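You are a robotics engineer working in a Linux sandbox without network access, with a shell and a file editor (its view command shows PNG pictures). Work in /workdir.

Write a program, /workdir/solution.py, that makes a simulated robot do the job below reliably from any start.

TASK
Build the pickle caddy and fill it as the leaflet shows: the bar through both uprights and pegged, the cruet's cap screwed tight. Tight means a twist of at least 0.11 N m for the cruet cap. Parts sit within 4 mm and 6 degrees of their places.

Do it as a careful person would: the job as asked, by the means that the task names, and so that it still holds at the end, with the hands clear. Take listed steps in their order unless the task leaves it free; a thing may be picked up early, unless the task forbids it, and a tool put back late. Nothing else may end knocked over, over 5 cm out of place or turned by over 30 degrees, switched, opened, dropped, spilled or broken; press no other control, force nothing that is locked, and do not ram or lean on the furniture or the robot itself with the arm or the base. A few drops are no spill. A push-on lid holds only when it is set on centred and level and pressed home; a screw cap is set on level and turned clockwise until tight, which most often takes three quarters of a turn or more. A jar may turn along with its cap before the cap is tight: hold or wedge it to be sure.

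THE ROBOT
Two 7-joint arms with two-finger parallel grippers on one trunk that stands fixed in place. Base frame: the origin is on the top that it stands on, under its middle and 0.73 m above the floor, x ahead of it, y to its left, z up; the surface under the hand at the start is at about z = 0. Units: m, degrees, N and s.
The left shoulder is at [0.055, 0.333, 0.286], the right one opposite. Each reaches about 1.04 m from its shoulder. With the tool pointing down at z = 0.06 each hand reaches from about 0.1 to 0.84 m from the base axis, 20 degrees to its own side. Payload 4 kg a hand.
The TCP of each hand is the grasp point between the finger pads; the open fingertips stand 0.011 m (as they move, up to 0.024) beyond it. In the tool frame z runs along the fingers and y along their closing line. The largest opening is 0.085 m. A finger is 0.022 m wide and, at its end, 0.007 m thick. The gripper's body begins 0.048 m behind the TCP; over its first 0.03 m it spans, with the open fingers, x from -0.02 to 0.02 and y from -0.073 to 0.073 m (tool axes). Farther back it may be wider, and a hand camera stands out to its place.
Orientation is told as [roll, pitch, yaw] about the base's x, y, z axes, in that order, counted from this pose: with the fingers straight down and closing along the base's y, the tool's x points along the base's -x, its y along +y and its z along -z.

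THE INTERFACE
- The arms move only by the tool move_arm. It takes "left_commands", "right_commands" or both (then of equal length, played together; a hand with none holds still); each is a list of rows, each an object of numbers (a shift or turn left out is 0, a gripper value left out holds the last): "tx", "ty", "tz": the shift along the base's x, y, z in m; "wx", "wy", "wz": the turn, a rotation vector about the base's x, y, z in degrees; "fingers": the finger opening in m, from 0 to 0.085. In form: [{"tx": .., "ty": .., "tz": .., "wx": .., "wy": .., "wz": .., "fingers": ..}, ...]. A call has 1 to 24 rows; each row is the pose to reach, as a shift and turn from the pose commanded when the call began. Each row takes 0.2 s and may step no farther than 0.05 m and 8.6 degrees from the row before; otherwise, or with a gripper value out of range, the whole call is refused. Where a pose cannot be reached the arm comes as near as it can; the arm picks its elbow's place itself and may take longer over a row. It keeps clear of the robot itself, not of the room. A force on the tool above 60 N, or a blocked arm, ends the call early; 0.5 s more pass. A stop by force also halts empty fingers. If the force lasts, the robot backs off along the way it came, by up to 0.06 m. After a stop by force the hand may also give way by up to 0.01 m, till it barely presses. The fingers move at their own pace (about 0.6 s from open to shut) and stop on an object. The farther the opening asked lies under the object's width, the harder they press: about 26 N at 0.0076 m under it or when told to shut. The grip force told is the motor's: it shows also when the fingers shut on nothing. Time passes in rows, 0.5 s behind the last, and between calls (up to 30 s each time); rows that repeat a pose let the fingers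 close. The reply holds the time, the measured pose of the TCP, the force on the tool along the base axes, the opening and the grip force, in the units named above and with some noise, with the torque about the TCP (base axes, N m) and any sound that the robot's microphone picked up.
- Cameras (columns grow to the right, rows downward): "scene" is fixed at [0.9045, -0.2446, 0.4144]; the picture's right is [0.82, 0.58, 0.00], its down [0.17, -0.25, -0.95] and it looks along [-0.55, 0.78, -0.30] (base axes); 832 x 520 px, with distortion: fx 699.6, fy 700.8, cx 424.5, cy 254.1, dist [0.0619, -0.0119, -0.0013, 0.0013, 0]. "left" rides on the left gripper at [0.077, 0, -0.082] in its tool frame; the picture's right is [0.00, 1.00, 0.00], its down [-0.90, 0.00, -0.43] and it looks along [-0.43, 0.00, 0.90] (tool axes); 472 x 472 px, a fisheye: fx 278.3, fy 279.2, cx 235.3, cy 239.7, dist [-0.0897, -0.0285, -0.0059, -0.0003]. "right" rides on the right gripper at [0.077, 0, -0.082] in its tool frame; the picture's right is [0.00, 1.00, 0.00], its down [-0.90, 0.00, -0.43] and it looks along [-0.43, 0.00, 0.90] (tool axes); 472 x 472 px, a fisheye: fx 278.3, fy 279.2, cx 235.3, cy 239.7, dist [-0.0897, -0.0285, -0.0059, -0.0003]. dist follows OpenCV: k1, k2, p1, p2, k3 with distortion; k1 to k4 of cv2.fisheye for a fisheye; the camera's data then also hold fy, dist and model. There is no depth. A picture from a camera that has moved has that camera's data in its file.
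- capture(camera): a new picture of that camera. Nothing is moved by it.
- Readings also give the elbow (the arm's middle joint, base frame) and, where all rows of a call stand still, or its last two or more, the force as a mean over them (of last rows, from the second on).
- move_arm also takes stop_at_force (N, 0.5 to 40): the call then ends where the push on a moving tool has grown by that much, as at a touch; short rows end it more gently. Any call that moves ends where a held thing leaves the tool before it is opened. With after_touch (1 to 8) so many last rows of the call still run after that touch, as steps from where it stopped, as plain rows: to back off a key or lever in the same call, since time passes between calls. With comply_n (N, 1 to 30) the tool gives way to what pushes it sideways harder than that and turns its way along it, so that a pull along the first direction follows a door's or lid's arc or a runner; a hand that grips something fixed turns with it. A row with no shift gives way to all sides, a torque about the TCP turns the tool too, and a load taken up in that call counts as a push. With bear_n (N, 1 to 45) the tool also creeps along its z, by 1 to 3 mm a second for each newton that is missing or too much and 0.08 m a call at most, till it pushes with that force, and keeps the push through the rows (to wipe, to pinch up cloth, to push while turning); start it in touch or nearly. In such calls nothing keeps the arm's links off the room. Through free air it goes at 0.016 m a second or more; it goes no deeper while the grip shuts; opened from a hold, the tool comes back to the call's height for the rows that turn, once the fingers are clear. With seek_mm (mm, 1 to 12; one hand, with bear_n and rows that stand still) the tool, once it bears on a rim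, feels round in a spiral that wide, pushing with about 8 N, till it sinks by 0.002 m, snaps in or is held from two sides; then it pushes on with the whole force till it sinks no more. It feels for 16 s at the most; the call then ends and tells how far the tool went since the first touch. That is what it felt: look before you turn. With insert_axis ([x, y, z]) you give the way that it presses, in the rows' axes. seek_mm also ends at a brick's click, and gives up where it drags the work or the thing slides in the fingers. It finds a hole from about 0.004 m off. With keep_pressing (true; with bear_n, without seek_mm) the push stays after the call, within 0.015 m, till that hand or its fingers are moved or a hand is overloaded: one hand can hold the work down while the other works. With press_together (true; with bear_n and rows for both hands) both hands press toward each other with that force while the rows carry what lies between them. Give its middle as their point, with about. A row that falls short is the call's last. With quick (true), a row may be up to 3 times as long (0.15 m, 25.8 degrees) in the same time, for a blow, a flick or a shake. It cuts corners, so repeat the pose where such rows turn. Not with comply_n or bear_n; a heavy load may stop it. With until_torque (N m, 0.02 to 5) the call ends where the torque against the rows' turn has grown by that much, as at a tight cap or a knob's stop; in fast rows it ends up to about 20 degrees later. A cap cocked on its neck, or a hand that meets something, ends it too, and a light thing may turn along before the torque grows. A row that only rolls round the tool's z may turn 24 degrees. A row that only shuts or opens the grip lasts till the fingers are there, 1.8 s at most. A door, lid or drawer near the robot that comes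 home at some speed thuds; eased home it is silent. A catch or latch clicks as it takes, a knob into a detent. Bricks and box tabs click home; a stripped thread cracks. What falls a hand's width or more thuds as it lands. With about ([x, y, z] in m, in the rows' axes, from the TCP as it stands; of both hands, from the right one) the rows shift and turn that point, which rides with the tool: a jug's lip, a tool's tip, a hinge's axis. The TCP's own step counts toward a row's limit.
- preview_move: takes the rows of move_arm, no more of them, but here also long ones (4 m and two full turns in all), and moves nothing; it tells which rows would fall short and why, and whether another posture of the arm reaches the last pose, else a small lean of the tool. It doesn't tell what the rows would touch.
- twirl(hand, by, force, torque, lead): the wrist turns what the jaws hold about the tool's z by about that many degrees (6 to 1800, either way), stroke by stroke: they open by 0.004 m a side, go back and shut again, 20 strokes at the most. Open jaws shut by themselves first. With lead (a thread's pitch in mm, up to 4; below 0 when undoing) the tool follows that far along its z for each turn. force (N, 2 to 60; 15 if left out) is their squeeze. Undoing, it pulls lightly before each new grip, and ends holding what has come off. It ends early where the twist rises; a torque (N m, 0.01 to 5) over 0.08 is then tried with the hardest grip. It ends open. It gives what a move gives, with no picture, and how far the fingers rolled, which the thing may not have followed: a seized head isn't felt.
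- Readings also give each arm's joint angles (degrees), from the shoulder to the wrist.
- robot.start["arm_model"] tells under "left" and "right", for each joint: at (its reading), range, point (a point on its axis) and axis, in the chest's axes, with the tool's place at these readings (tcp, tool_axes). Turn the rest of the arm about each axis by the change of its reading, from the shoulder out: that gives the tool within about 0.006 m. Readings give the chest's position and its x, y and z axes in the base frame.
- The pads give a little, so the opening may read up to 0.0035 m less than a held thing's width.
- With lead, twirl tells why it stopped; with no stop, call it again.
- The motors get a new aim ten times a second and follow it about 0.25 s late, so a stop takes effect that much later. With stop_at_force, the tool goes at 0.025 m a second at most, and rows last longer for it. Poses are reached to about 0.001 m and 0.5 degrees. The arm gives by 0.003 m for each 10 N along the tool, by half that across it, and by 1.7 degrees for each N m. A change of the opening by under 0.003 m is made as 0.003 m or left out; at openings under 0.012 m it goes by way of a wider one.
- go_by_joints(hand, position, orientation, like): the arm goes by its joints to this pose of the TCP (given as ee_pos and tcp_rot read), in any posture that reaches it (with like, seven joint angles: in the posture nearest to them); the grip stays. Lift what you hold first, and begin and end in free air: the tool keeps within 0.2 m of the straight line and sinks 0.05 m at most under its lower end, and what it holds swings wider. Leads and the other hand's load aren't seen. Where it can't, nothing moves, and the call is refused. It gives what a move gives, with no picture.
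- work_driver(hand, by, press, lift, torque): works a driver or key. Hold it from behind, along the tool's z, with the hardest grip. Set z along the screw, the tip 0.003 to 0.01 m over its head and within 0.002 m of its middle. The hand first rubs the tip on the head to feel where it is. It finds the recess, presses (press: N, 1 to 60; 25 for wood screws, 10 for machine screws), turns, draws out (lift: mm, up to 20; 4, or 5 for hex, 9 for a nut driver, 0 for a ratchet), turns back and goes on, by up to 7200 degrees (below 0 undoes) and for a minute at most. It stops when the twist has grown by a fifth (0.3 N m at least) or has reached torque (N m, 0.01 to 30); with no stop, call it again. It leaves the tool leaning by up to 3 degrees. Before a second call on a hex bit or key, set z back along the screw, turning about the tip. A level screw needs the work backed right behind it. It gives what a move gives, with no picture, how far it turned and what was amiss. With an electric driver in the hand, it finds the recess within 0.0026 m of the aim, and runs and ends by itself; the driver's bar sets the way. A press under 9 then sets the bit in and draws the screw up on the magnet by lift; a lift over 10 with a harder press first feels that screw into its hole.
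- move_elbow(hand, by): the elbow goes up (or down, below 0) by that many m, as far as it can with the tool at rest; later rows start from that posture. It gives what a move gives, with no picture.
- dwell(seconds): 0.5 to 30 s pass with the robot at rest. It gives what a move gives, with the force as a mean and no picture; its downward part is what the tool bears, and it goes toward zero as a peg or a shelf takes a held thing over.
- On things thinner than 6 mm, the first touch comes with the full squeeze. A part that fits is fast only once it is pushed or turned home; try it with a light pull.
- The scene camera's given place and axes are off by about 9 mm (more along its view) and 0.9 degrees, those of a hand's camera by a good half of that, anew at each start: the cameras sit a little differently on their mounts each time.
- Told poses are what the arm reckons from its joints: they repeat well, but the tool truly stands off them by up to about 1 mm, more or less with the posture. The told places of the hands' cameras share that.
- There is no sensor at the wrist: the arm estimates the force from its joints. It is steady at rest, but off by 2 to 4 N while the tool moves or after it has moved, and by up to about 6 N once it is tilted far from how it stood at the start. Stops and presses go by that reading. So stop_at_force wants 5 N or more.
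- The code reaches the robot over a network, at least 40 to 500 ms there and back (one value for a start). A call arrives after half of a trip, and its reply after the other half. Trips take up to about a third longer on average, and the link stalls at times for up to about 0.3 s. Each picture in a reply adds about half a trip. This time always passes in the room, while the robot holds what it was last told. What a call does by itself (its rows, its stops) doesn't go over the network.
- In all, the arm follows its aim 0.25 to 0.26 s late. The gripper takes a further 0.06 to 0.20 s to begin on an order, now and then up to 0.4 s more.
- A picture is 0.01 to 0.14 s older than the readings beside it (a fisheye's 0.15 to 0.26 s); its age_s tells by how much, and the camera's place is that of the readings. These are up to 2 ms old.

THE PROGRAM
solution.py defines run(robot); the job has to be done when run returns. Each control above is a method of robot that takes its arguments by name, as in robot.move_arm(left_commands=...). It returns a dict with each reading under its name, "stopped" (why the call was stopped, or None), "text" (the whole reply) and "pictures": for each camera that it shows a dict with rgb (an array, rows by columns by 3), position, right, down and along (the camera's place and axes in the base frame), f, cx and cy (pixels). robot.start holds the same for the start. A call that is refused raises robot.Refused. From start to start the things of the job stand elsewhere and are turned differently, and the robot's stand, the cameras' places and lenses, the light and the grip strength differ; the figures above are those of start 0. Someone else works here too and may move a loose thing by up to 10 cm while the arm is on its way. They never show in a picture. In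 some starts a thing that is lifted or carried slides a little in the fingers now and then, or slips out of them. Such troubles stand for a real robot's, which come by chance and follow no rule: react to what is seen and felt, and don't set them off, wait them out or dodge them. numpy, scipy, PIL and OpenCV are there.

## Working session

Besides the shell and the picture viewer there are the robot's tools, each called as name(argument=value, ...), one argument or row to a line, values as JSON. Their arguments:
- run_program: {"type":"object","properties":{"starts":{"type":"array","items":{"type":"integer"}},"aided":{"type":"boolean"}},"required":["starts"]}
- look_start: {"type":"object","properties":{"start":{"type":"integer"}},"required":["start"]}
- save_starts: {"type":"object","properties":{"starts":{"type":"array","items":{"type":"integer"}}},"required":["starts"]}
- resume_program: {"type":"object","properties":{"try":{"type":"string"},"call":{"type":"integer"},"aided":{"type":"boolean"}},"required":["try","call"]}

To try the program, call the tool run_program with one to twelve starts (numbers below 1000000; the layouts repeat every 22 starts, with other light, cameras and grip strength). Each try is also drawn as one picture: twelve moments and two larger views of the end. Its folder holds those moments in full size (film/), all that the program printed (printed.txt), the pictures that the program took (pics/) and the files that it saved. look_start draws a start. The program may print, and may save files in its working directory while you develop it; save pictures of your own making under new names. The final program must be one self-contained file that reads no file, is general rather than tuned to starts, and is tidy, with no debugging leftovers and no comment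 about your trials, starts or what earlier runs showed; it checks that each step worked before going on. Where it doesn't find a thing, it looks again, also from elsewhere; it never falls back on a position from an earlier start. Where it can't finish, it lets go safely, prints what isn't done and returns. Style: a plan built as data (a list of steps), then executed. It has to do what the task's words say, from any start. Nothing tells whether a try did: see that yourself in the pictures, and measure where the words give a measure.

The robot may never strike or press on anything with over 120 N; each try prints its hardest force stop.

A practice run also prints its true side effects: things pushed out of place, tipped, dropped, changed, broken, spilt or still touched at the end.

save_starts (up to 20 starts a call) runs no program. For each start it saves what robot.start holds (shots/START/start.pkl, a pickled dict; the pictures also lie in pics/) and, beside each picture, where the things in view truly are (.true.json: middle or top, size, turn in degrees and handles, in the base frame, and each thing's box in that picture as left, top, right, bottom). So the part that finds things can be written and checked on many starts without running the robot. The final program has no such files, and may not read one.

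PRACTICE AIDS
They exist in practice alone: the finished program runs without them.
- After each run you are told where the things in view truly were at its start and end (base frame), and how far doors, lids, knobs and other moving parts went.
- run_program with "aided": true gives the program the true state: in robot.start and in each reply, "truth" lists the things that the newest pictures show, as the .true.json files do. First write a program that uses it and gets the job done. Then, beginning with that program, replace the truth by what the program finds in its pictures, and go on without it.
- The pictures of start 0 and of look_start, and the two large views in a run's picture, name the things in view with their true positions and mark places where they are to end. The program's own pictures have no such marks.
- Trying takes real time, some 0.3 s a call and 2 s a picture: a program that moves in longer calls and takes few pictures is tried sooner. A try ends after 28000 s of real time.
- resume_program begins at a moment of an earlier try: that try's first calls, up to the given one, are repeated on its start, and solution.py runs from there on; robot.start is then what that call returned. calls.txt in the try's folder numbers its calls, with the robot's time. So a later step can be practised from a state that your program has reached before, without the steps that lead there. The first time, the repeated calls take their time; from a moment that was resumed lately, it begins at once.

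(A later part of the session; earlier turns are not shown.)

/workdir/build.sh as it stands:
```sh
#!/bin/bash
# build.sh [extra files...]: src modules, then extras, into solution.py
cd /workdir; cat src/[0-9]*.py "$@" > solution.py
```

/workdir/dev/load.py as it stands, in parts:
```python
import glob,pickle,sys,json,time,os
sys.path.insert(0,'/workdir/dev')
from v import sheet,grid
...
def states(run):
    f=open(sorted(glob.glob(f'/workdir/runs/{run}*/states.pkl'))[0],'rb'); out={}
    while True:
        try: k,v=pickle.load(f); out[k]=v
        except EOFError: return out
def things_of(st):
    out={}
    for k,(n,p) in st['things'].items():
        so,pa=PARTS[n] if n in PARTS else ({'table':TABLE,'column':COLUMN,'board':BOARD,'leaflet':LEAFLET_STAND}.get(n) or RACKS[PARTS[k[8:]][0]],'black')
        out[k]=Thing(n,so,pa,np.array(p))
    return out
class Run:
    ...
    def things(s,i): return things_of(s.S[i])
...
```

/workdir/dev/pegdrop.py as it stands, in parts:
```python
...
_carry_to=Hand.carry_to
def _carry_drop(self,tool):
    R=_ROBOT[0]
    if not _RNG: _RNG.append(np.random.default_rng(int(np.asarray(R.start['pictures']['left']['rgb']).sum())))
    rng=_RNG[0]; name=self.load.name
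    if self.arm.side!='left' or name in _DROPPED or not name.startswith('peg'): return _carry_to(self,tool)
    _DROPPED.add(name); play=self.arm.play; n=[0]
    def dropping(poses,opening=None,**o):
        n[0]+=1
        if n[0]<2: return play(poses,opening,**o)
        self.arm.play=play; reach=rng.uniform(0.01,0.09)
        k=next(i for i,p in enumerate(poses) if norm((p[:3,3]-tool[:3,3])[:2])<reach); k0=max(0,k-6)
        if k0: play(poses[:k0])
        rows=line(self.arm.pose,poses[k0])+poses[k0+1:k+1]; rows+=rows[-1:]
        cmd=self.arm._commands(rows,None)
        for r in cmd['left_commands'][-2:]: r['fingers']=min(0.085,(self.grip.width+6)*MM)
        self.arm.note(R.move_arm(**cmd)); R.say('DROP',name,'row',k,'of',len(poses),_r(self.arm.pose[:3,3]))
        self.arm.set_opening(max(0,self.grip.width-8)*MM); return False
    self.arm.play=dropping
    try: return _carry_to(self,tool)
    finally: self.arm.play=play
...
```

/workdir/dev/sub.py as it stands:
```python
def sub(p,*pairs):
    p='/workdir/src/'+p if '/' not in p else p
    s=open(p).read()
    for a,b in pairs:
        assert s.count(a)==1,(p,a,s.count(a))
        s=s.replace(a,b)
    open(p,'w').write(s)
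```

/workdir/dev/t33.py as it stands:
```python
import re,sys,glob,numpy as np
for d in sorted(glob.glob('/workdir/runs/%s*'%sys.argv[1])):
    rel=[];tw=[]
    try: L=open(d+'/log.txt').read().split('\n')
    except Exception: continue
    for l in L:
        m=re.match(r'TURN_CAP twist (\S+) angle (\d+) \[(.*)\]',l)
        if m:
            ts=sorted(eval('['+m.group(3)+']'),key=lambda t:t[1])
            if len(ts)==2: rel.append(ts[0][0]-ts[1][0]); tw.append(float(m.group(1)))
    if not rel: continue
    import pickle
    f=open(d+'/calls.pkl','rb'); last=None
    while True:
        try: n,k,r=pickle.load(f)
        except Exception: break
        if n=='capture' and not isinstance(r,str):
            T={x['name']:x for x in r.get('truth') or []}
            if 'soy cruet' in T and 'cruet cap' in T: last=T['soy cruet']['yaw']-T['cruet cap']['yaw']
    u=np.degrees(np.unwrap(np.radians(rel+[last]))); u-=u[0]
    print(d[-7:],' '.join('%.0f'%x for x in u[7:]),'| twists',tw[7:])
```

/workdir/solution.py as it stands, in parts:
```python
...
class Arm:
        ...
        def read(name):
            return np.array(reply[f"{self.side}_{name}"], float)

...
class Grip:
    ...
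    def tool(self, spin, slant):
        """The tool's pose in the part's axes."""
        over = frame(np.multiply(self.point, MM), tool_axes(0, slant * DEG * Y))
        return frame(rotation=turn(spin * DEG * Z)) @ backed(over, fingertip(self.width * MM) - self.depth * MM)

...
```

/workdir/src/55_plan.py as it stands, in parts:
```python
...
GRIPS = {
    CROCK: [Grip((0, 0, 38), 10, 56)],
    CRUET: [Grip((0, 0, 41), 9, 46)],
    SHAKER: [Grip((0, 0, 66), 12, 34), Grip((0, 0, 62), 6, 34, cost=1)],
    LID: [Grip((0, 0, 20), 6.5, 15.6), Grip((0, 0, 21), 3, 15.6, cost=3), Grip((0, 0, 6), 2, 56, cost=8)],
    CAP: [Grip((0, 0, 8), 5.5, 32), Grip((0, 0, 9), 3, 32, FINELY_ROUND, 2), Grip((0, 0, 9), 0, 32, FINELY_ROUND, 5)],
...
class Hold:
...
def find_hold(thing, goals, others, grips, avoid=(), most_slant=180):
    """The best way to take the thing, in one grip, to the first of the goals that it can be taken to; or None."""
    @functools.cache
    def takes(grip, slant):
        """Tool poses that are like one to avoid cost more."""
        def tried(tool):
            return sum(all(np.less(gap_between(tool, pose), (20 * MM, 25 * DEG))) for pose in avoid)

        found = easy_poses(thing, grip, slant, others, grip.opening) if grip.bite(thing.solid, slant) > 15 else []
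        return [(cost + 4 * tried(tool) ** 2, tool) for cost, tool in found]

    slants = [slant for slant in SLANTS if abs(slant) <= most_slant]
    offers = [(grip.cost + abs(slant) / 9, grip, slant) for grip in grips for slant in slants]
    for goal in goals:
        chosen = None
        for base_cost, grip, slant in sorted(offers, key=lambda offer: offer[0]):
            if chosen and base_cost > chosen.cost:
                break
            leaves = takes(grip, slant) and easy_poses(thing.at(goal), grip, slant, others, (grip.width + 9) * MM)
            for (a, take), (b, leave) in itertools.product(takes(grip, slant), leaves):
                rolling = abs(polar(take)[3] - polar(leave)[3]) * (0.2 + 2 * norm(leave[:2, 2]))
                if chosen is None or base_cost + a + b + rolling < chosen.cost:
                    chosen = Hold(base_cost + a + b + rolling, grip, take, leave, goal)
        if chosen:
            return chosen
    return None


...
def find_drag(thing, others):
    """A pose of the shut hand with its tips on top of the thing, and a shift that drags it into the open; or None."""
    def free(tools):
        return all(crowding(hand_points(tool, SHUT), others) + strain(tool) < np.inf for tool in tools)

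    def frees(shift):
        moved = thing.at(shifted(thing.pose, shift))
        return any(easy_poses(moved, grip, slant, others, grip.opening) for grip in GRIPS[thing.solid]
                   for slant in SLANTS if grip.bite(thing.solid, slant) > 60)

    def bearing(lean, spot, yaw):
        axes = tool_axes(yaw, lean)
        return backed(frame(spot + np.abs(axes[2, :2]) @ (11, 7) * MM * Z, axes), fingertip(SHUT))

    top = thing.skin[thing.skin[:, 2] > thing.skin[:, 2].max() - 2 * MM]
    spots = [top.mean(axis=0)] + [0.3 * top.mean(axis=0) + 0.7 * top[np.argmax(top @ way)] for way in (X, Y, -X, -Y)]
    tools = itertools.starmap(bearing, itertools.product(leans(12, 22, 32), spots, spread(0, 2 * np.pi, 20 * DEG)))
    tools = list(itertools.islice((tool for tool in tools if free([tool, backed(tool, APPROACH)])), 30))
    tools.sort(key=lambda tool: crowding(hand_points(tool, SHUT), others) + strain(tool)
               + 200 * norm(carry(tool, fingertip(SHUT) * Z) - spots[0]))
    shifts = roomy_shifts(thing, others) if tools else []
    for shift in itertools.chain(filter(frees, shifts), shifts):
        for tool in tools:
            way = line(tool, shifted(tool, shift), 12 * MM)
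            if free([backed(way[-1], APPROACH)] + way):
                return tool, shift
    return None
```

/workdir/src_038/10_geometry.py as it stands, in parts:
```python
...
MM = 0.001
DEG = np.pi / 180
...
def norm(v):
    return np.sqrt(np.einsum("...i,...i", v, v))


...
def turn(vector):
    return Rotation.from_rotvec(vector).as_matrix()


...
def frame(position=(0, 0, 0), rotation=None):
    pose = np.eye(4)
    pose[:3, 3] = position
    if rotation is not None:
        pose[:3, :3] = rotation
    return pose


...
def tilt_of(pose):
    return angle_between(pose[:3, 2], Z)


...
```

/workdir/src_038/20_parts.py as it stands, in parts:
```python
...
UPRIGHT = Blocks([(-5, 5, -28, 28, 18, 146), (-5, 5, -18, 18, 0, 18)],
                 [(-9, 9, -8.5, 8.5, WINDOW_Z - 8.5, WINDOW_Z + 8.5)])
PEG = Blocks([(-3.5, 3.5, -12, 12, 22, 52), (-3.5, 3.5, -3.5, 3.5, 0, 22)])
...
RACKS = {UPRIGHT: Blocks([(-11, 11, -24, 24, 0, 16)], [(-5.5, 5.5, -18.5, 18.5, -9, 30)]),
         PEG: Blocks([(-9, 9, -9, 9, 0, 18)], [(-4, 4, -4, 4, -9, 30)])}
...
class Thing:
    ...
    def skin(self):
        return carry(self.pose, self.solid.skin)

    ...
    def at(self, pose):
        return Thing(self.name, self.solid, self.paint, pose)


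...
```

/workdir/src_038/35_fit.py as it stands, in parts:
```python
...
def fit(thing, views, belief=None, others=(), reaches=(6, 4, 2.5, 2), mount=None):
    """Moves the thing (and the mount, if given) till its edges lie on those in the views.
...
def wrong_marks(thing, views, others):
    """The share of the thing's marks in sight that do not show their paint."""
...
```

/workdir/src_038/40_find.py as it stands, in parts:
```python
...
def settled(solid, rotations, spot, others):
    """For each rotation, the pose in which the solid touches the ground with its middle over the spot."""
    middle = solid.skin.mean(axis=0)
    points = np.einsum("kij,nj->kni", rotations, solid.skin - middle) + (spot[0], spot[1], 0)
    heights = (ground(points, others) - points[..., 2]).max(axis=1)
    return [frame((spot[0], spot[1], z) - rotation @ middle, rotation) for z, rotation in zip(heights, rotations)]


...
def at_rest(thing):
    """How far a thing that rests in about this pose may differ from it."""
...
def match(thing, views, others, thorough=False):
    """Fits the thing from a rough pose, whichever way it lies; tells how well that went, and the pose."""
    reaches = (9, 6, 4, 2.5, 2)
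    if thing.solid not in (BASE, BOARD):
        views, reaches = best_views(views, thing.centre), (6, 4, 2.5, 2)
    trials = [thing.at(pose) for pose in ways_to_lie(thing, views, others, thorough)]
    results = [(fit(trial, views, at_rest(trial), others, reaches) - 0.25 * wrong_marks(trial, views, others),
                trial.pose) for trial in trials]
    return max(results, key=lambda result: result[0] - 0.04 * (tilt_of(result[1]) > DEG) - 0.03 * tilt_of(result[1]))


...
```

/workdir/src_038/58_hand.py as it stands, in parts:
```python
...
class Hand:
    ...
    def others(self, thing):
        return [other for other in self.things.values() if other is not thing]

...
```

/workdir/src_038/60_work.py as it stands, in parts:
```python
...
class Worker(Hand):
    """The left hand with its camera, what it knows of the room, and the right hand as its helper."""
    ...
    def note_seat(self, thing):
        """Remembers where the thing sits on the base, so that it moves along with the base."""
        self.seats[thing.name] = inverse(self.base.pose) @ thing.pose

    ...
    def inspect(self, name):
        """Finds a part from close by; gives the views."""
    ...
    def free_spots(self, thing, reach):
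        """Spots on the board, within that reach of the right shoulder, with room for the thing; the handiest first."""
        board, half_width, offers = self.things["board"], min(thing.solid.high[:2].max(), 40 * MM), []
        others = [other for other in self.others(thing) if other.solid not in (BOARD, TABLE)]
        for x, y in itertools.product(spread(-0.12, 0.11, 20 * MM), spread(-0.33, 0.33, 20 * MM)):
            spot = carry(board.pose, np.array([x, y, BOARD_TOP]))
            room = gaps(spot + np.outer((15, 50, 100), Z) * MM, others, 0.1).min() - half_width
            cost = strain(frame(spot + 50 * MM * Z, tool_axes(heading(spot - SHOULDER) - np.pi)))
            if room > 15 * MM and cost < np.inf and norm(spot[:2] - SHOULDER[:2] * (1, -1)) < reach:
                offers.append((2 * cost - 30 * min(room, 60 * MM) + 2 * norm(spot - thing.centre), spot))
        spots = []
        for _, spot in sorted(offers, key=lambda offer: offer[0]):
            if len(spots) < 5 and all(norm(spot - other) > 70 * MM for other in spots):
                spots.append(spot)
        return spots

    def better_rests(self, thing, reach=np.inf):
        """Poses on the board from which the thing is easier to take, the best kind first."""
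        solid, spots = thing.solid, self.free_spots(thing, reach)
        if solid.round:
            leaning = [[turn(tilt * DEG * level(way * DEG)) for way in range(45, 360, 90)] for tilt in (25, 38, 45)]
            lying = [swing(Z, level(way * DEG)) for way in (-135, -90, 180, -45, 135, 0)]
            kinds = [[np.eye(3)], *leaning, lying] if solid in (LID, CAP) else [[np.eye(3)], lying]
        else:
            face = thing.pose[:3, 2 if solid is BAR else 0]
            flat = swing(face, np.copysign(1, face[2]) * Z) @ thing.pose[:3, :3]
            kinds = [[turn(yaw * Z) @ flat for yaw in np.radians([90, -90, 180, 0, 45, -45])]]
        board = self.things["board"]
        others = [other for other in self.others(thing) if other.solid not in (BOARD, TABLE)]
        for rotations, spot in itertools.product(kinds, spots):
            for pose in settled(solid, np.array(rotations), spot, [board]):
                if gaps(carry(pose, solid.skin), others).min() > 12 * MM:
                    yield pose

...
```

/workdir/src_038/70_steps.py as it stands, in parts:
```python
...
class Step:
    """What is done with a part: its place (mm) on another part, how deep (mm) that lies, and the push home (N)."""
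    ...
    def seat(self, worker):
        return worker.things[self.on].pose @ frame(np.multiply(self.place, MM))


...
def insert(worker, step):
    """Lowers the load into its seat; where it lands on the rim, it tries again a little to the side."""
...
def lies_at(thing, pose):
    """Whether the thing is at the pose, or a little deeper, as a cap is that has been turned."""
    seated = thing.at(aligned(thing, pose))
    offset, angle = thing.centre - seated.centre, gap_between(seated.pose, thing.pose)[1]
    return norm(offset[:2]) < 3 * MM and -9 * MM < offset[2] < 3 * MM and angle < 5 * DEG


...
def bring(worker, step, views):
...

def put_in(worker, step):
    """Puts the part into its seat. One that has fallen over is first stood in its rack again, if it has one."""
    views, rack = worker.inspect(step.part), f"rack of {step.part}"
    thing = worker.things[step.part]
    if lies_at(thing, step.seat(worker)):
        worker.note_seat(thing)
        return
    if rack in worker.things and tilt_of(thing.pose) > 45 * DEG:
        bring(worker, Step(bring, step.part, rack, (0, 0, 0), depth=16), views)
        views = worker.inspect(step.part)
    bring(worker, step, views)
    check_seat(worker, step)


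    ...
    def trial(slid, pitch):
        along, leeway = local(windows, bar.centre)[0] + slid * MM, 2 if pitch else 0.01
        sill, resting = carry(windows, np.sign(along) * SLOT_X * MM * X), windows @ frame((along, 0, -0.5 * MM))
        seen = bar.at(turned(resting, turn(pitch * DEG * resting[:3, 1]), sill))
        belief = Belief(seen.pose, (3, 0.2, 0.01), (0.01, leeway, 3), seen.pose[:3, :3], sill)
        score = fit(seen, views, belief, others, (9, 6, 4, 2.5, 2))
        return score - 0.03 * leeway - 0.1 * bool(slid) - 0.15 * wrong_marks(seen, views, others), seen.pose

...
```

```bash
cd /workdir/dev; export OMP_NUM_THREADS=1 OPENBLAS_NUM_THREADS=1; cat > /tmp/e.py <<'E'
import sys; sys.path.insert(0,'/workdir/dev')
from sub import sub
sub('40_find.py',
('''    """Fits the thing from a rough pose, whichever way it lies; tells how well that went, and the pose."""
    reaches = (9, 6, 4, 2.5, 2)
''','''    """Fits the thing from a rough pose, whichever way it lies; tells how well that went, and the pose."""
    def doubt(trial):
        twins = (other for other in others if (other.solid, other.paint) == (thing.solid, thing.paint))
        return 0.25 * wrong_marks(trial, views, others) + any(norm(twin.centre - trial.centre) < 10 * MM for twin in twins)

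    reaches = (9, 6, 4, 2.5, 2)
'''),
('''    results = [(fit(trial, views, at_rest(trial), others, reaches) - 0.25 * wrong_marks(trial, views, others),
                trial.pose) for trial in trials]
''','''    results = [(fit(trial, views, at_rest(trial), others, reaches) - doubt(trial), trial.pose) for trial in trials]
'''),
('''        twins = (other for other in others if (other.solid, other.paint) == (thing.solid, thing.paint))
        return 0.25 * wrong_marks(trial, views, others) + any(norm(twin.centre - trial.centre) < 10 * MM for twin in twins)
''','''        twins = [other.centre for other in others if (other.solid, other.paint) == (thing.solid, thing.paint)]
        return 0.25 * wrong_marks(trial, views, others) + any(norm(twin - trial.centre) < 10 * MM for twin in twins)
'''))
sub('55_plan.py',
('''    top = thing.skin[thing.skin[:, 2] > thing.skin[:, 2].max() - 2 * MM]
''','''    if thing.solid in RACKS and tilt_of(thing.pose) < 20 * DEG:  # it stands in a rack
        return None
    top = thing.skin[thing.skin[:, 2] > thing.skin[:, 2].max() - 2 * MM]
'''))
sub('70_steps.py',
('''def put_in(worker, step):
    """Puts the part into its seat. One that has fallen over is first stood in its rack again, if it has one."""
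    views, rack = worker.inspect(step.part), f"rack of {step.part}"
    thing = worker.things[step.part]
    if lies_at(thing, step.seat(worker)):
        worker.note_seat(thing)
        return
    if rack in worker.things and tilt_of(thing.pose) > 45 * DEG:
        bring(worker, Step(bring, step.part, rack, (0, 0, 0), depth=16), views)
        views = worker.inspect(step.part)
''','''def stand_in_rack(worker, thing, rack, views):
    """Stands a part that has fallen over in its rack again. A peg's is square, so the handier way round will do."""
    def ways_in(pose):
        rests = itertools.islice(worker.better_rests(thing), 12)
        return sum(bool(find_hold(thing.at(rest), [pose], worker.others(thing), GRIPS[PEG])) for rest in rests)

    if thing.solid is PEG:
        pose = worker.things[rack].pose
        worker.things[rack].pose = max((pose, pose @ frame(rotation=turn(90 * DEG * Z))), key=ways_in)
    bring(worker, Step(bring, thing.name, rack, (0, 0, 0), depth=16), views)


def put_in(worker, step):
    """Puts the part into its seat."""
    views, rack = worker.inspect(step.part), f"rack of {step.part}"
    thing = worker.things[step.part]
    if lies_at(thing, step.seat(worker)):
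        worker.note_seat(thing)
        return
    if rack in worker.things and tilt_of(thing.pose) > 45 * DEG:
        stand_in_rack(worker, thing, rack, views)
        views = worker.inspect(step.part)
'''))
E
python3 /tmp/e.py; cat > t48.py <<'E'
"""does some rest lead to the rack, in every layout?"""
from load import *
seen={}
for d in sorted(glob.glob('/workdir/runs/03[018]_start*')):
    run=os.path.basename(d); s=int(run.split('start')[1])
    if s%22 in seen or s%22%2!=int(sys.argv[1]): continue
    S=states(run); out=[]
    for name in sys.argv[2].split(','):
        key=[k for k in S if isinstance(k,tuple) and k[1]==name]
        if not key: continue
        T=things_of(S[key[0]]); w=Worker.__new__(Worker); w.things=T; w.failed_takes=[]; w.seats={}; w.load=None
        th=T[name]; goal=T['rack of '+name].pose; t0=time.time()
        th.pose=settled(th.solid,np.array([turn(0.6*Z)@turn(90*DEG*Y)]),th.centre+(-0.04,0.03,0),w.others(th))[0]
        rests=list(w.better_rests(th))
        for g in [goal]+[goal@frame(rotation=turn(90*DEG*Z))]*(th.solid is PEG):
            ok=[find_hold(th.at(p),[g],w.others(th),GRIPS[th.solid]) for p in rests[:12 if th.solid is PEG else 30]]
            out.append('%s %s'%(name,''.join('x' if h else '.' for h in ok)))
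        out.append('%.0fs'%(time.time()-t0))
    seen[s%22]=1; print(s%22,run,*out,flush=True)
E
(timeout 570 python3 t48.py 0 "peg 1,peg 2,upright 1,upright 2" > /tmp/o1.txt &  timeout 570 python3 t48.py 1 "peg 1,peg 2,upright 1,upright 2" > /tmp/o2.txt; wait); cat /tmp/o1.txt /tmp/o2.txt
```

```text
18 030_start40 peg 1 ............ peg 1 .xx....xx... 20s peg 2 xx.xx.xx.xxx peg 2 xx..x.xx.x.x 33s upright 1  1s upright 2 x 1s
12 030_start56 peg 1 ............ peg 1 ..x....xx... 22s peg 2 xx.xxxxx..xx peg 2 ............ 23s upright 1 .xx.... 4s upright 2 .xx... 3s
14 030_start58 peg 1 ..x....x.... peg 1 .xx....xx... 24s peg 2 xx.xxxxx.xxx peg 2 ............ 29s upright 1 x.xx...x. 4s upright 2 x.xxx 4s
16 030_start60 peg 1 .xx....xx..x peg 1 .xx....xx..x 22s peg 2 xx.xxxxx.x.x peg 2 ............ 35s upright 1 ...x 2s upright 2 .... 2s
20 030_start64 peg 1 .xx....xx... peg 1 .xx....xx... 25s peg 2 xx.xxxxx...x peg 2 ............ 36s upright 1 xxx...x.x.x.. 7s upright 2 xxx...x.x 6s
0 031_start66 peg 1 ..x.....x... peg 1 ..x.....x... 27s peg 2 xx.xxx.x.x.x peg 2 ............ 31s upright 1 xx. 2s upright 2 xx. 2s
2 031_start68 peg 1 ..x....x...x peg 1 .xx..x.xx..x 19s peg 2 xx.xx.x..xxx peg 2 xx..x.x..x.. 33s upright 1 .xx..x.xx..x 6s upright 2 .xx..x.xx..x 6s
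4 031_start70 peg 1 .xx....x.... peg 1 .xx....xx... 20s peg 2 xx..xxxx..xx peg 2 ............ 34s upright 1 ..xxxx 3s upright 2 ..xx.x..x 5s
6 031_start72 peg 1 ..x....x.... peg 1 .xx....xx... 20s peg 2 xx.xxxxx.xxx peg 2 ............ 22s upright 1 xxxx. 3s upright 2 x.xxx 2s
19 030_start41 peg 1 .xx....xx... peg 1 .xx....xx... 22s peg 2 xx.xxxxx...x peg 2 ............ 32s upright 1 xx.xxxxx... 7s upright 2 xx.xxx...x. 6s
21 030_start43 peg 1 ..x.....x..x peg 1 .xx...xxx..x 25s peg 2 .x.x.x.x...x peg 2 ............ 33s upright 1 ..x...x.x.x 6s upright 2 .xx...x.x.x 5s
3 030_start47 peg 1 .xx....xx..x peg 1 .xx...xxx..x 25s peg 2 .x.xxx.x...x peg 2 .x.xx..x...x 30s upright 1 ..x..x.xx 5s upright 2 ..x..x. 4s
15 030_start59 peg 1 ..x....x.... peg 1 .xx....xx... 25s peg 2 xx.xxxxx...x peg 2 ............ 33s upright 1 .......x 4s upright 2 .......x 4s
17 030_start61 peg 1 ..x....x.... peg 1 .xx....xx..x 24s peg 2 xx.x.xxx...x peg 2 ............ 35s upright 1 ....x.x 4s upright 2 x.xxxx. 5s
1 031_start67 peg 1 ..x......... peg 1 ..x....xx..x 25s peg 2 xx.xxxxx...x peg 2 xx.xxxxx...x 34s upright 1  1s upright 2  1s
5 031_start71 peg 1 ............ peg 1 ..x....xx... 22s peg 2 xx.xxxxx..xx peg 2 ............ 26s upright 1 .xxx.. 4s upright 2 ...x...x 5s
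7 031_start73 peg 1 ............ peg 1 .xx...xxx..x 26s peg 2 .x.xxxxx.xx. peg 2 .x.xx.x...x. 29s upright 1  0s upright 2  0s
9 038_start97 peg 1 xx.xxxxx.xxx peg 1 ............ 24s peg 2 .xx....x.... peg 2 .xx....xx... 21s upright 1 xx.x. 3s upright 2 .xxxx 3s
```

```bash
cd /workdir/dev; export OMP_NUM_THREADS=1 OPENBLAS_NUM_THREADS=1; cat > /tmp/e.py <<'E'
import sys; sys.path.insert(0,'/workdir/dev')
from sub import sub
sub('55_plan.py',
('''    offers = [(grip.cost + abs(slant) / 9, grip, slant) for grip in grips for slant in slants]
    for goal in goals:
        chosen = None
        for base_cost, grip, slant in sorted(offers, key=lambda offer: offer[0]):
''','''    offers = sorted(((grip.cost + abs(slant) / 9, grip, slant) for grip in grips for slant in slants),
                    key=lambda offer: offer[0])
    if not any(takes(grip, slant) for _, grip, slant in offers):
        return None
    for goal in goals:
        chosen = None
        for base_cost, grip, slant in offers:
'''))
sub('60_work.py',
('''        spots = []
        for _, spot in sorted(offers, key=lambda offer: offer[0]):
            if len(spots) < 5 and all(norm(spot - other) > 70 * MM for other in spots):
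''','''        spots, (count, spacing) = [], (16, 35 * MM) if thing.solid is UPRIGHT else (5, 70 * MM)
        for _, spot in sorted(offers, key=lambda offer: offer[0]):
            if len(spots) < count and all(norm(spot - other) > spacing for other in spots):
'''),
('np.radians([90, -90, 180, 0, 45, -45])','np.radians([90, -90, 180, 0, 45, -45, 135, -135])'))
E
python3 /tmp/e.py; sed -i 's/else 30\]/else 60]/' t48.py
(timeout 570 python3 t48.py 0 "upright 1,upright 2" > /tmp/o1.txt &  timeout 570 python3 t48.py 1 "upright 1,upright 2" > /tmp/o2.txt; wait); cat /tmp/o1.txt /tmp/o2.txt
```

```text
18 030_start40 upright 1 .....xx. 4s upright 2 xx..... 4s
12 030_start56 upright 1 .xx...xx....x.....x.xx..xx...xx 15s upright 2 .xx...xx.x....x.x.....x.x 13s
14 030_start58 upright 1 xxx.xxx....x.x..xxx.xx. 14s upright 2 x.xx..xxxx.xxxxxxxxx. 14s
16 030_start60 upright 1 ...x.x.x.x 5s upright 2 .x....x...xx....x 9s
20 030_start64 upright 1 xxx...xxx.xxxx.x.x..x..x..xx..x.x.x..x.x.x..x 24s upright 2 xxx...xxx.xxx.x.x.x..x.xx..xx..x.x..x.x.x 22s
0 031_start66 upright 1 xxxxx.xx.x.... 9s upright 2 xxx.xx.xx.xx.. 10s
2 031_start68 upright 1 .xx..xxx.xx...x..xx..xxxx..xx.x.xx...xx.x...x..x..xx.. 22s upright 2 .xx..xxx.xx..xxxxx..xx..xx...xx.x.xx.x.. 18s
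4 031_start70 upright 1 ..xxxxxxxxxx..xxx..xx.. 12s upright 2 ..xxxxxxx.xxx..xxxxx..x 12s
6 031_start72 upright 1 x..xxxxxxx....x.....x. 8s upright 2 x....x.xxx.xxxx.....x. 9s
8 031_start74 upright 1 .......x.x 4s upright 2 .......x.x 4s
10 038_start98 upright 1 xxxxx...xx..x...xxx..x...xx.x...xx..xx.x...x.x.x..x.x.x 23s upright 2 .xx...xx.xx..xxxxxx..xxx.xx...xx.xx...xxx..xx..xxx.x.xx.xx.x 25s
19 030_start41 upright 1 xx.xxx..xx..x.xx.xx..xx.xx.x. 18s upright 2 xx.xxxxxx...x..xxx..xx..xx...x. 17s
21 030_start43 upright 1 ..x...x...xx.x.x.xx..xxx..x.xx 19s upright 2 .xx...xx.xxx.xxx.xx..x.xxx.xx.xx 18s
3 030_start47 upright 1 ..x..xxx.x.xx.x..x..xxx......x. 16s upright 2 ..x..xxx..x.xx..x..x....xxx.xx. 16s
15 030_start59 upright 1 .....x...x...x.......x..x 11s upright 2 .......xx....x.x........x 11s
17 030_start61 upright 1 ...x..x..x..x.x..x....xxx...x.. 18s upright 2 x.x.xxxxxx.xxx.xx.xx.xx......... 18s
1 031_start67 upright 1 x.x..x..x 5s upright 2 x..x..x.x 5s
5 031_start71 upright 1 .xx.xx..x.x.xx....x.... 12s upright 2 ....xx..x..xxxx..x.x.xxxxxxx. 17s
7 031_start73 upright 1 x. 2s upright 2 x. 1s
9 038_start97 upright 1 xx.x.x.x 5s upright 2 .xxxx.xx 5s
```

```bash
cd /workdir; for s in $(seq 87 98); do echo -n "$s: "; grep TURN_CAP runs/038_start$s/log.txt | awk '{printf "%s/%s ", $3,$5}'; echo; done; cat dev/t45.py; grep -l "not felt" runs/038*/printed.txt
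```

```text
87: -0.120/90 -0.040/90 0.210/90 0.030/90 0.020/90 -0.010/90 0.040/90 0.020/90 0.190/45 0.030/45 0.010/45 0.010/45 0.010/45 0.010/45 0.030/45 0.030/45 
88: 0.130/90 0.030/90 -0.020/90 0.090/90 0.060/90 0.000/90 0.050/90 0.080/90 0.020/45 0.120/45 0.080/45 0.090/45 0.150/45 0.170/45 0.070/45 0.110/45 
89: 0.020/90 -0.020/90 0.020/90 0.030/90 0.000/90 0.010/90 0.020/90 0.080/90 0.070/45 0.020/45 0.100/45 0.120/45 0.120/45 0.160/45 0.170/45 0.140/45 
90: 0.040/90 -0.010/90 -0.020/90 0.000/90 0.070/90 0.010/90 0.020/90 0.040/90 0.010/45 0.080/45 0.130/45 0.050/45 0.070/45 0.090/45 0.010/45 -0.010/45 
91: 0.000/90 -0.020/90 0.020/90 0.060/90 0.010/90 0.010/90 0.020/90 0.090/90 0.130/45 0.120/45 0.090/45 0.080/45 0.180/45 0.110/45 0.080/45 0.180/45 
92: 0.010/90 0.010/90 0.010/90 0.010/90 0.030/90 -0.030/90 -0.050/90 0.020/90 0.150/45 0.200/45 0.070/45 0.160/45 
93: 0.030/90 -0.010/90 0.020/90 0.020/90 0.010/90 0.020/90 0.000/90 0.070/90 0.000/45 0.110/45 0.130/45 0.120/45 0.170/45 0.130/45 
94: 0.010/90 0.010/90 -0.010/90 0.000/90 -0.010/90 0.000/90 -0.020/90 0.090/90 0.140/45 0.190/45 0.090/45 0.130/45 
95: 0.010/90 0.000/90 0.000/90 0.010/90 0.040/90 0.020/90 0.010/90 0.040/90 0.250/45 0.100/45 0.160/45 0.180/45 
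96: 0.000/90 -0.010/90 -0.010/90 0.000/90 0.010/90 0.060/90 0.000/90 0.050/90 0.160/45 0.110/45 0.100/45 0.080/45 0.090/45 0.200/45 0.110/45 0.170/45 
97: 0.030/90 0.040/90 -0.010/90 0.010/90 0.010/90 0.110/90 0.070/90 0.060/90 0.080/45 0.040/45 0.140/45 0.090/45 0.110/45 0.180/45 0.170/45 
98: 0.050/90 0.020/90 -0.050/90 0.000/90 0.020/90 0.010/90 0.000/90 0.040/90 0.100/45 0.050/45 0.050/45 0.050/45 0.040/45 0.110/45 0.240/45 0.050/45 
import pickle,sys,glob,numpy as np
from scipy.spatial.transform import Rotation
A=[]
for d in sorted(glob.glob('/workdir/runs/%s*'%sys.argv[1])):
    f=open(d+'/calls.pkl','rb'); L=[]
    while True:
        try: name,k,r=pickle.load(f)
        except Exception: break
        if name=='move_arm' and not isinstance(r,str): L.append((k,{x:r[x] for x in r if x.startswith('left_')}))
    def tz(r): return Rotation.from_euler('xyz',r['left_tcp_rot'],degrees=True).as_matrix()[:,2]@r['left_torque']
    free=[];tight=[]
    for i,(k,r) in enumerate(L):
        if k.get('bear_n') in(9,13) and len(k['left_commands'])>4:
            j=i+1
            while L[j][1]['left_opening']<0.036: j+=1
            (free if k['bear_n']==9 else tight).append((tz(r),tz(L[j][1]),tz(L[i-1][1]),r['left_torque'][2],tz(L[j-1][1])))
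    free,tight=np.array(free),np.array(tight)
    print(d[-2:],'free',np.round(free[:7,0],2),'tight',np.round(tight[:,0],2),'released',np.round(tight[:,1],2))
    m=free[:7,0].mean()
    A.append([(tight[:,0]-m).mean(),(tight[:,0]-m).std(),(tight[:,0]-tight[:,1]).mean(),(tight[:,0]-tight[:,1]).std(),(free[:,0]-free[:,1]).mean(),(free[:,0]-free[:,1]).std(),free[:7,0].std(),(tight[:,0]-tight[:,4]).mean(),(tight[:,0]-tight[:,4]).std()])
print(np.round(A,2))
```

```bash
cd /workdir/dev; export OMP_NUM_THREADS=1 OPENBLAS_NUM_THREADS=1; python3 t45.py 038 | cut -c1-230; python3 t33.py 038 | cut -c1-220
```

```text
87 free [0.11 0.12 0.2  0.02 0.06 0.24 0.14] tight [ 0.33  0.04  0.2   0.19  0.08  0.02  0.12 -0.12] released [ 0.23  0.15  0.14  0.07  0.19  0.15  0.15 -0.09]
88 free [-0.14  0.05 -0.05  0.01 -0.05 -0.08 -0.05] tight [-0.04  0.13  0.15  0.04 -0.04  0.07  0.02 -0.04] released [-0.07 -0.13 -0.25 -0.04 -0.03 -0.09  0.05 -0.02]
89 free [ 0.12  0.24  0.21  0.02 -0.    0.16  0.07] tight [0.29 0.27 0.1  0.23 0.24 0.23 0.11 0.31] released [0.06 0.11 0.22 0.11 0.12 0.06 0.15 0.23]
90 free [ 0.03 -0.03 -0.05 -0.06 -0.05  0.07  0.1 ] tight [ 0.16  0.1   0.13 -0.05  0.16  0.01  0.08  0.08] released [ 0.03 -0.07 -0.19  0.08 -0.03  0.1  -0.1  -0.05]
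91 free [ 0.15  0.21  0.09  0.2  -0.01  0.18  0.23] tight [0.19 0.39 0.27 0.28 0.35 0.33 0.21 0.32] released [ 0.12  0.05  0.2   0.02  0.07 -0.01  0.04 -0.02]
92 free [ 0.06  0.12  0.08  0.1   0.05 -0.01  0.01] tight [0.29 0.36 0.34 0.21] released [ 0.15  0.16  0.18 -0.04]
93 free [-0.1  -0.26 -0.27 -0.14 -0.12 -0.19 -0.17] tight [-0.06 -0.2  -0.11 -0.21 -0.06 -0.05] released [-0.13 -0.38 -0.22 -0.12 -0.22 -0.27]
94 free [ 0.12 -0.02 -0.   -0.05  0.07  0.05  0.01] tight [0.26 0.27 0.21 0.28] released [ 0.01 -0.04  0.13 -0.04]
95 free [0.26 0.08 0.07 0.2  0.55 0.03 0.09] tight [0.24 0.3  0.24 0.35] released [0.21 0.15 0.2  0.14]
96 free [ 0.08 -0.02  0.08 -0.06  0.01  0.01  0.07] tight [0.2  0.04 0.28 0.09 0.19 0.27 0.01 0.26] released [-0.04 -0.01 -0.02 -0.11 -0.03 -0.07 -0.09 -0.06]
97 free [-0.01 -0.14 -0.22 -0.14 -0.11 -0.11  0.06] tight [-0.05  0.01  0.03  0.11  0.13  0.1   0.15] released [ 0.01 -0.14 -0.16 -0.07 -0.01 -0.13 -0.18]
98 free [-0.19 -0.16 -0.13  0.03 -0.09 -0.1  -0.04] tight [-0.02 -0.04 -0.09 -0.09 -0.12 -0.07  0.08 -0.04] released [-0.05 -0.03 -0.09 -0.13 -0.06 -0.08 -0.13 -0.1 ]
[[-0.02  0.13 -0.01  0.09  0.08  0.1   0.07 -0.02  0.12]
 [ 0.08  0.07  0.11  0.14  0.04  0.09  0.06  0.12  0.13]
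 [ 0.11  0.07  0.09  0.11 -0.03  0.06  0.09  0.12  0.13]
 [ 0.08  0.07  0.11  0.14  0.03  0.03  0.06  0.16  0.08]
 [ 0.14  0.07  0.23  0.11 -0.01  0.04  0.08  0.24  0.11]
 [ 0.24  0.06  0.19  0.04 -0.01  0.07  0.04  0.14  0.1 ]
 [ 0.06  0.07  0.11  0.1  -0.01  0.05  0.06  0.1   0.09]
 [ 0.23  0.03  0.24  0.1  -0.01  0.09  0.05  0.25  0.09]
 [ 0.1   0.05  0.11  0.08  0.01  0.08  0.17  0.14  0.06]
 [ 0.14  0.1   0.22  0.1   0.03  0.03  0.05  0.21  0.11]
 [ 0.17  0.07  0.17  0.11 -0.02  0.09  0.08  0.19  0.12]
 [ 0.05  0.06  0.04  0.08 -0.02  0.04  0.07  0.03  0.07]]
start87 622 705 715 720 720 720 720 720 720 720 | twists [0.02, 0.19, 0.03, 0.01, 0.01, 0.01, 0.01, 0.03, 0.03]
start88 619 705 720 720 720 720 720 720 720 720 | twists [0.08, 0.02, 0.12, 0.08, 0.09, 0.15, 0.17, 0.07, 0.11]
start89 626 702 716 719 719 719 719 719 719 720 | twists [0.08, 0.07, 0.02, 0.1, 0.12, 0.12, 0.16, 0.17, 0.14]
start90 621 706 714 719 719 719 719 719 720 720 | twists [0.04, 0.01, 0.08, 0.13, 0.05, 0.07, 0.09, 0.01, -0.01]
start91 617 702 720 720 720 720 721 720 720 720 | twists [0.09, 0.13, 0.12, 0.09, 0.08, 0.18, 0.11, 0.08, 0.18]
start92 622 703 720 720 720 721 | twists [0.02, 0.15, 0.2, 0.07, 0.16]
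start93 620 704 715 720 720 721 720 721 | twists [0.07, 0.0, 0.11, 0.13, 0.12, 0.17, 0.13]
start94 623 704 720 720 720 719 | twists [0.09, 0.14, 0.19, 0.09, 0.13]
start95 623 705 719 720 719 720 | twists [0.04, 0.25, 0.1, 0.16, 0.18]
start96 627 706 721 720 721 720 720 720 720 721 | twists [0.05, 0.16, 0.11, 0.1, 0.08, 0.09, 0.2, 0.11, 0.17]
start97 619 703 720 720 720 720 720 720 720 | twists [0.06, 0.08, 0.04, 0.14, 0.09, 0.11, 0.18, 0.17]
start98 613 698 711 720 720 720 719 720 720 720 | twists [0.04, 0.1, 0.05, 0.05, 0.05, 0.04, 0.11, 0.24, 0.05]
```

```bash
cd /workdir; python3 - <<'E'
s=open('dev/pegdrop.py').read()
s=s.replace("""or not name.startswith('peg'): return _carry_to(self,tool)
    _DROPPED.add(name); play=self.arm.play; n=[0]
""","""or not name.startswith(('peg','upright')): return _carry_to(self,tool)
    _DROPPED.add(name); play=self.arm.play; n=[0]
    if name.startswith('upright') and rng.uniform()>0.25: return _carry_to(self,tool)
""")
s=s.replace("""reach=rng.uniform(0.01,0.09)
        k=next(i for i,p in enumerate(poses) if norm((p[:3,3]-tool[:3,3])[:2])<reach); k0=max(0,k-6)""","""k=min(int(rng.integers(4,11)),len(poses)-2); k0=0""")
open('dev/pegdrop2.py','w').write(s)
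E
./build.sh dev/trace.py dev/pegdrop2.py; python3 -c "import ast;ast.parse(open('solution.py').read())"; tail -28 solution.py
```

```text
_carry_to=Hand.carry_to
def _carry_drop(self,tool):
    R=_ROBOT[0]
    if not _RNG: _RNG.append(np.random.default_rng(int(np.asarray(R.start['pictures']['left']['rgb']).sum())))
    rng=_RNG[0]; name=self.load.name
    if self.arm.side!='left' or name in _DROPPED or not name.startswith(('peg','upright')): return _carry_to(self,tool)
    _DROPPED.add(name); play=self.arm.play; n=[0]
    if name.startswith('upright') and rng.uniform()>0.25: return _carry_to(self,tool)
    def dropping(poses,opening=None,**o):
        n[0]+=1
        if n[0]<2: return play(poses,opening,**o)
        self.arm.play=play; k=min(int(rng.integers(4,11)),len(poses)-2); k0=0
        if k0: play(poses[:k0])
        rows=line(self.arm.pose,poses[k0])+poses[k0+1:k+1]; rows+=rows[-1:]
        cmd=self.arm._commands(rows,None)
        for r in cmd['left_commands'][-2:]: r['fingers']=min(0.085,(self.grip.width+6)*MM)
        self.arm.note(R.move_arm(**cmd)); R.say('DROP',name,'row',k,'of',len(poses),_r(self.arm.pose[:3,3]))
        self.arm.set_opening(max(0,self.grip.width-8)*MM); return False
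    self.arm.play=dropping
    try: return _carry_to(self,tool)
    finally: self.arm.play=play
Hand.carry_to=_carry_drop
_co=carry_out
def carry_out(w,step):
    if _co(w,step,4 if step.part.startswith('peg') else 8): return True
    print('GAVE UP',step.part); w.withdraw()
    return step.part=='peg 1'
def review(w): return []
```

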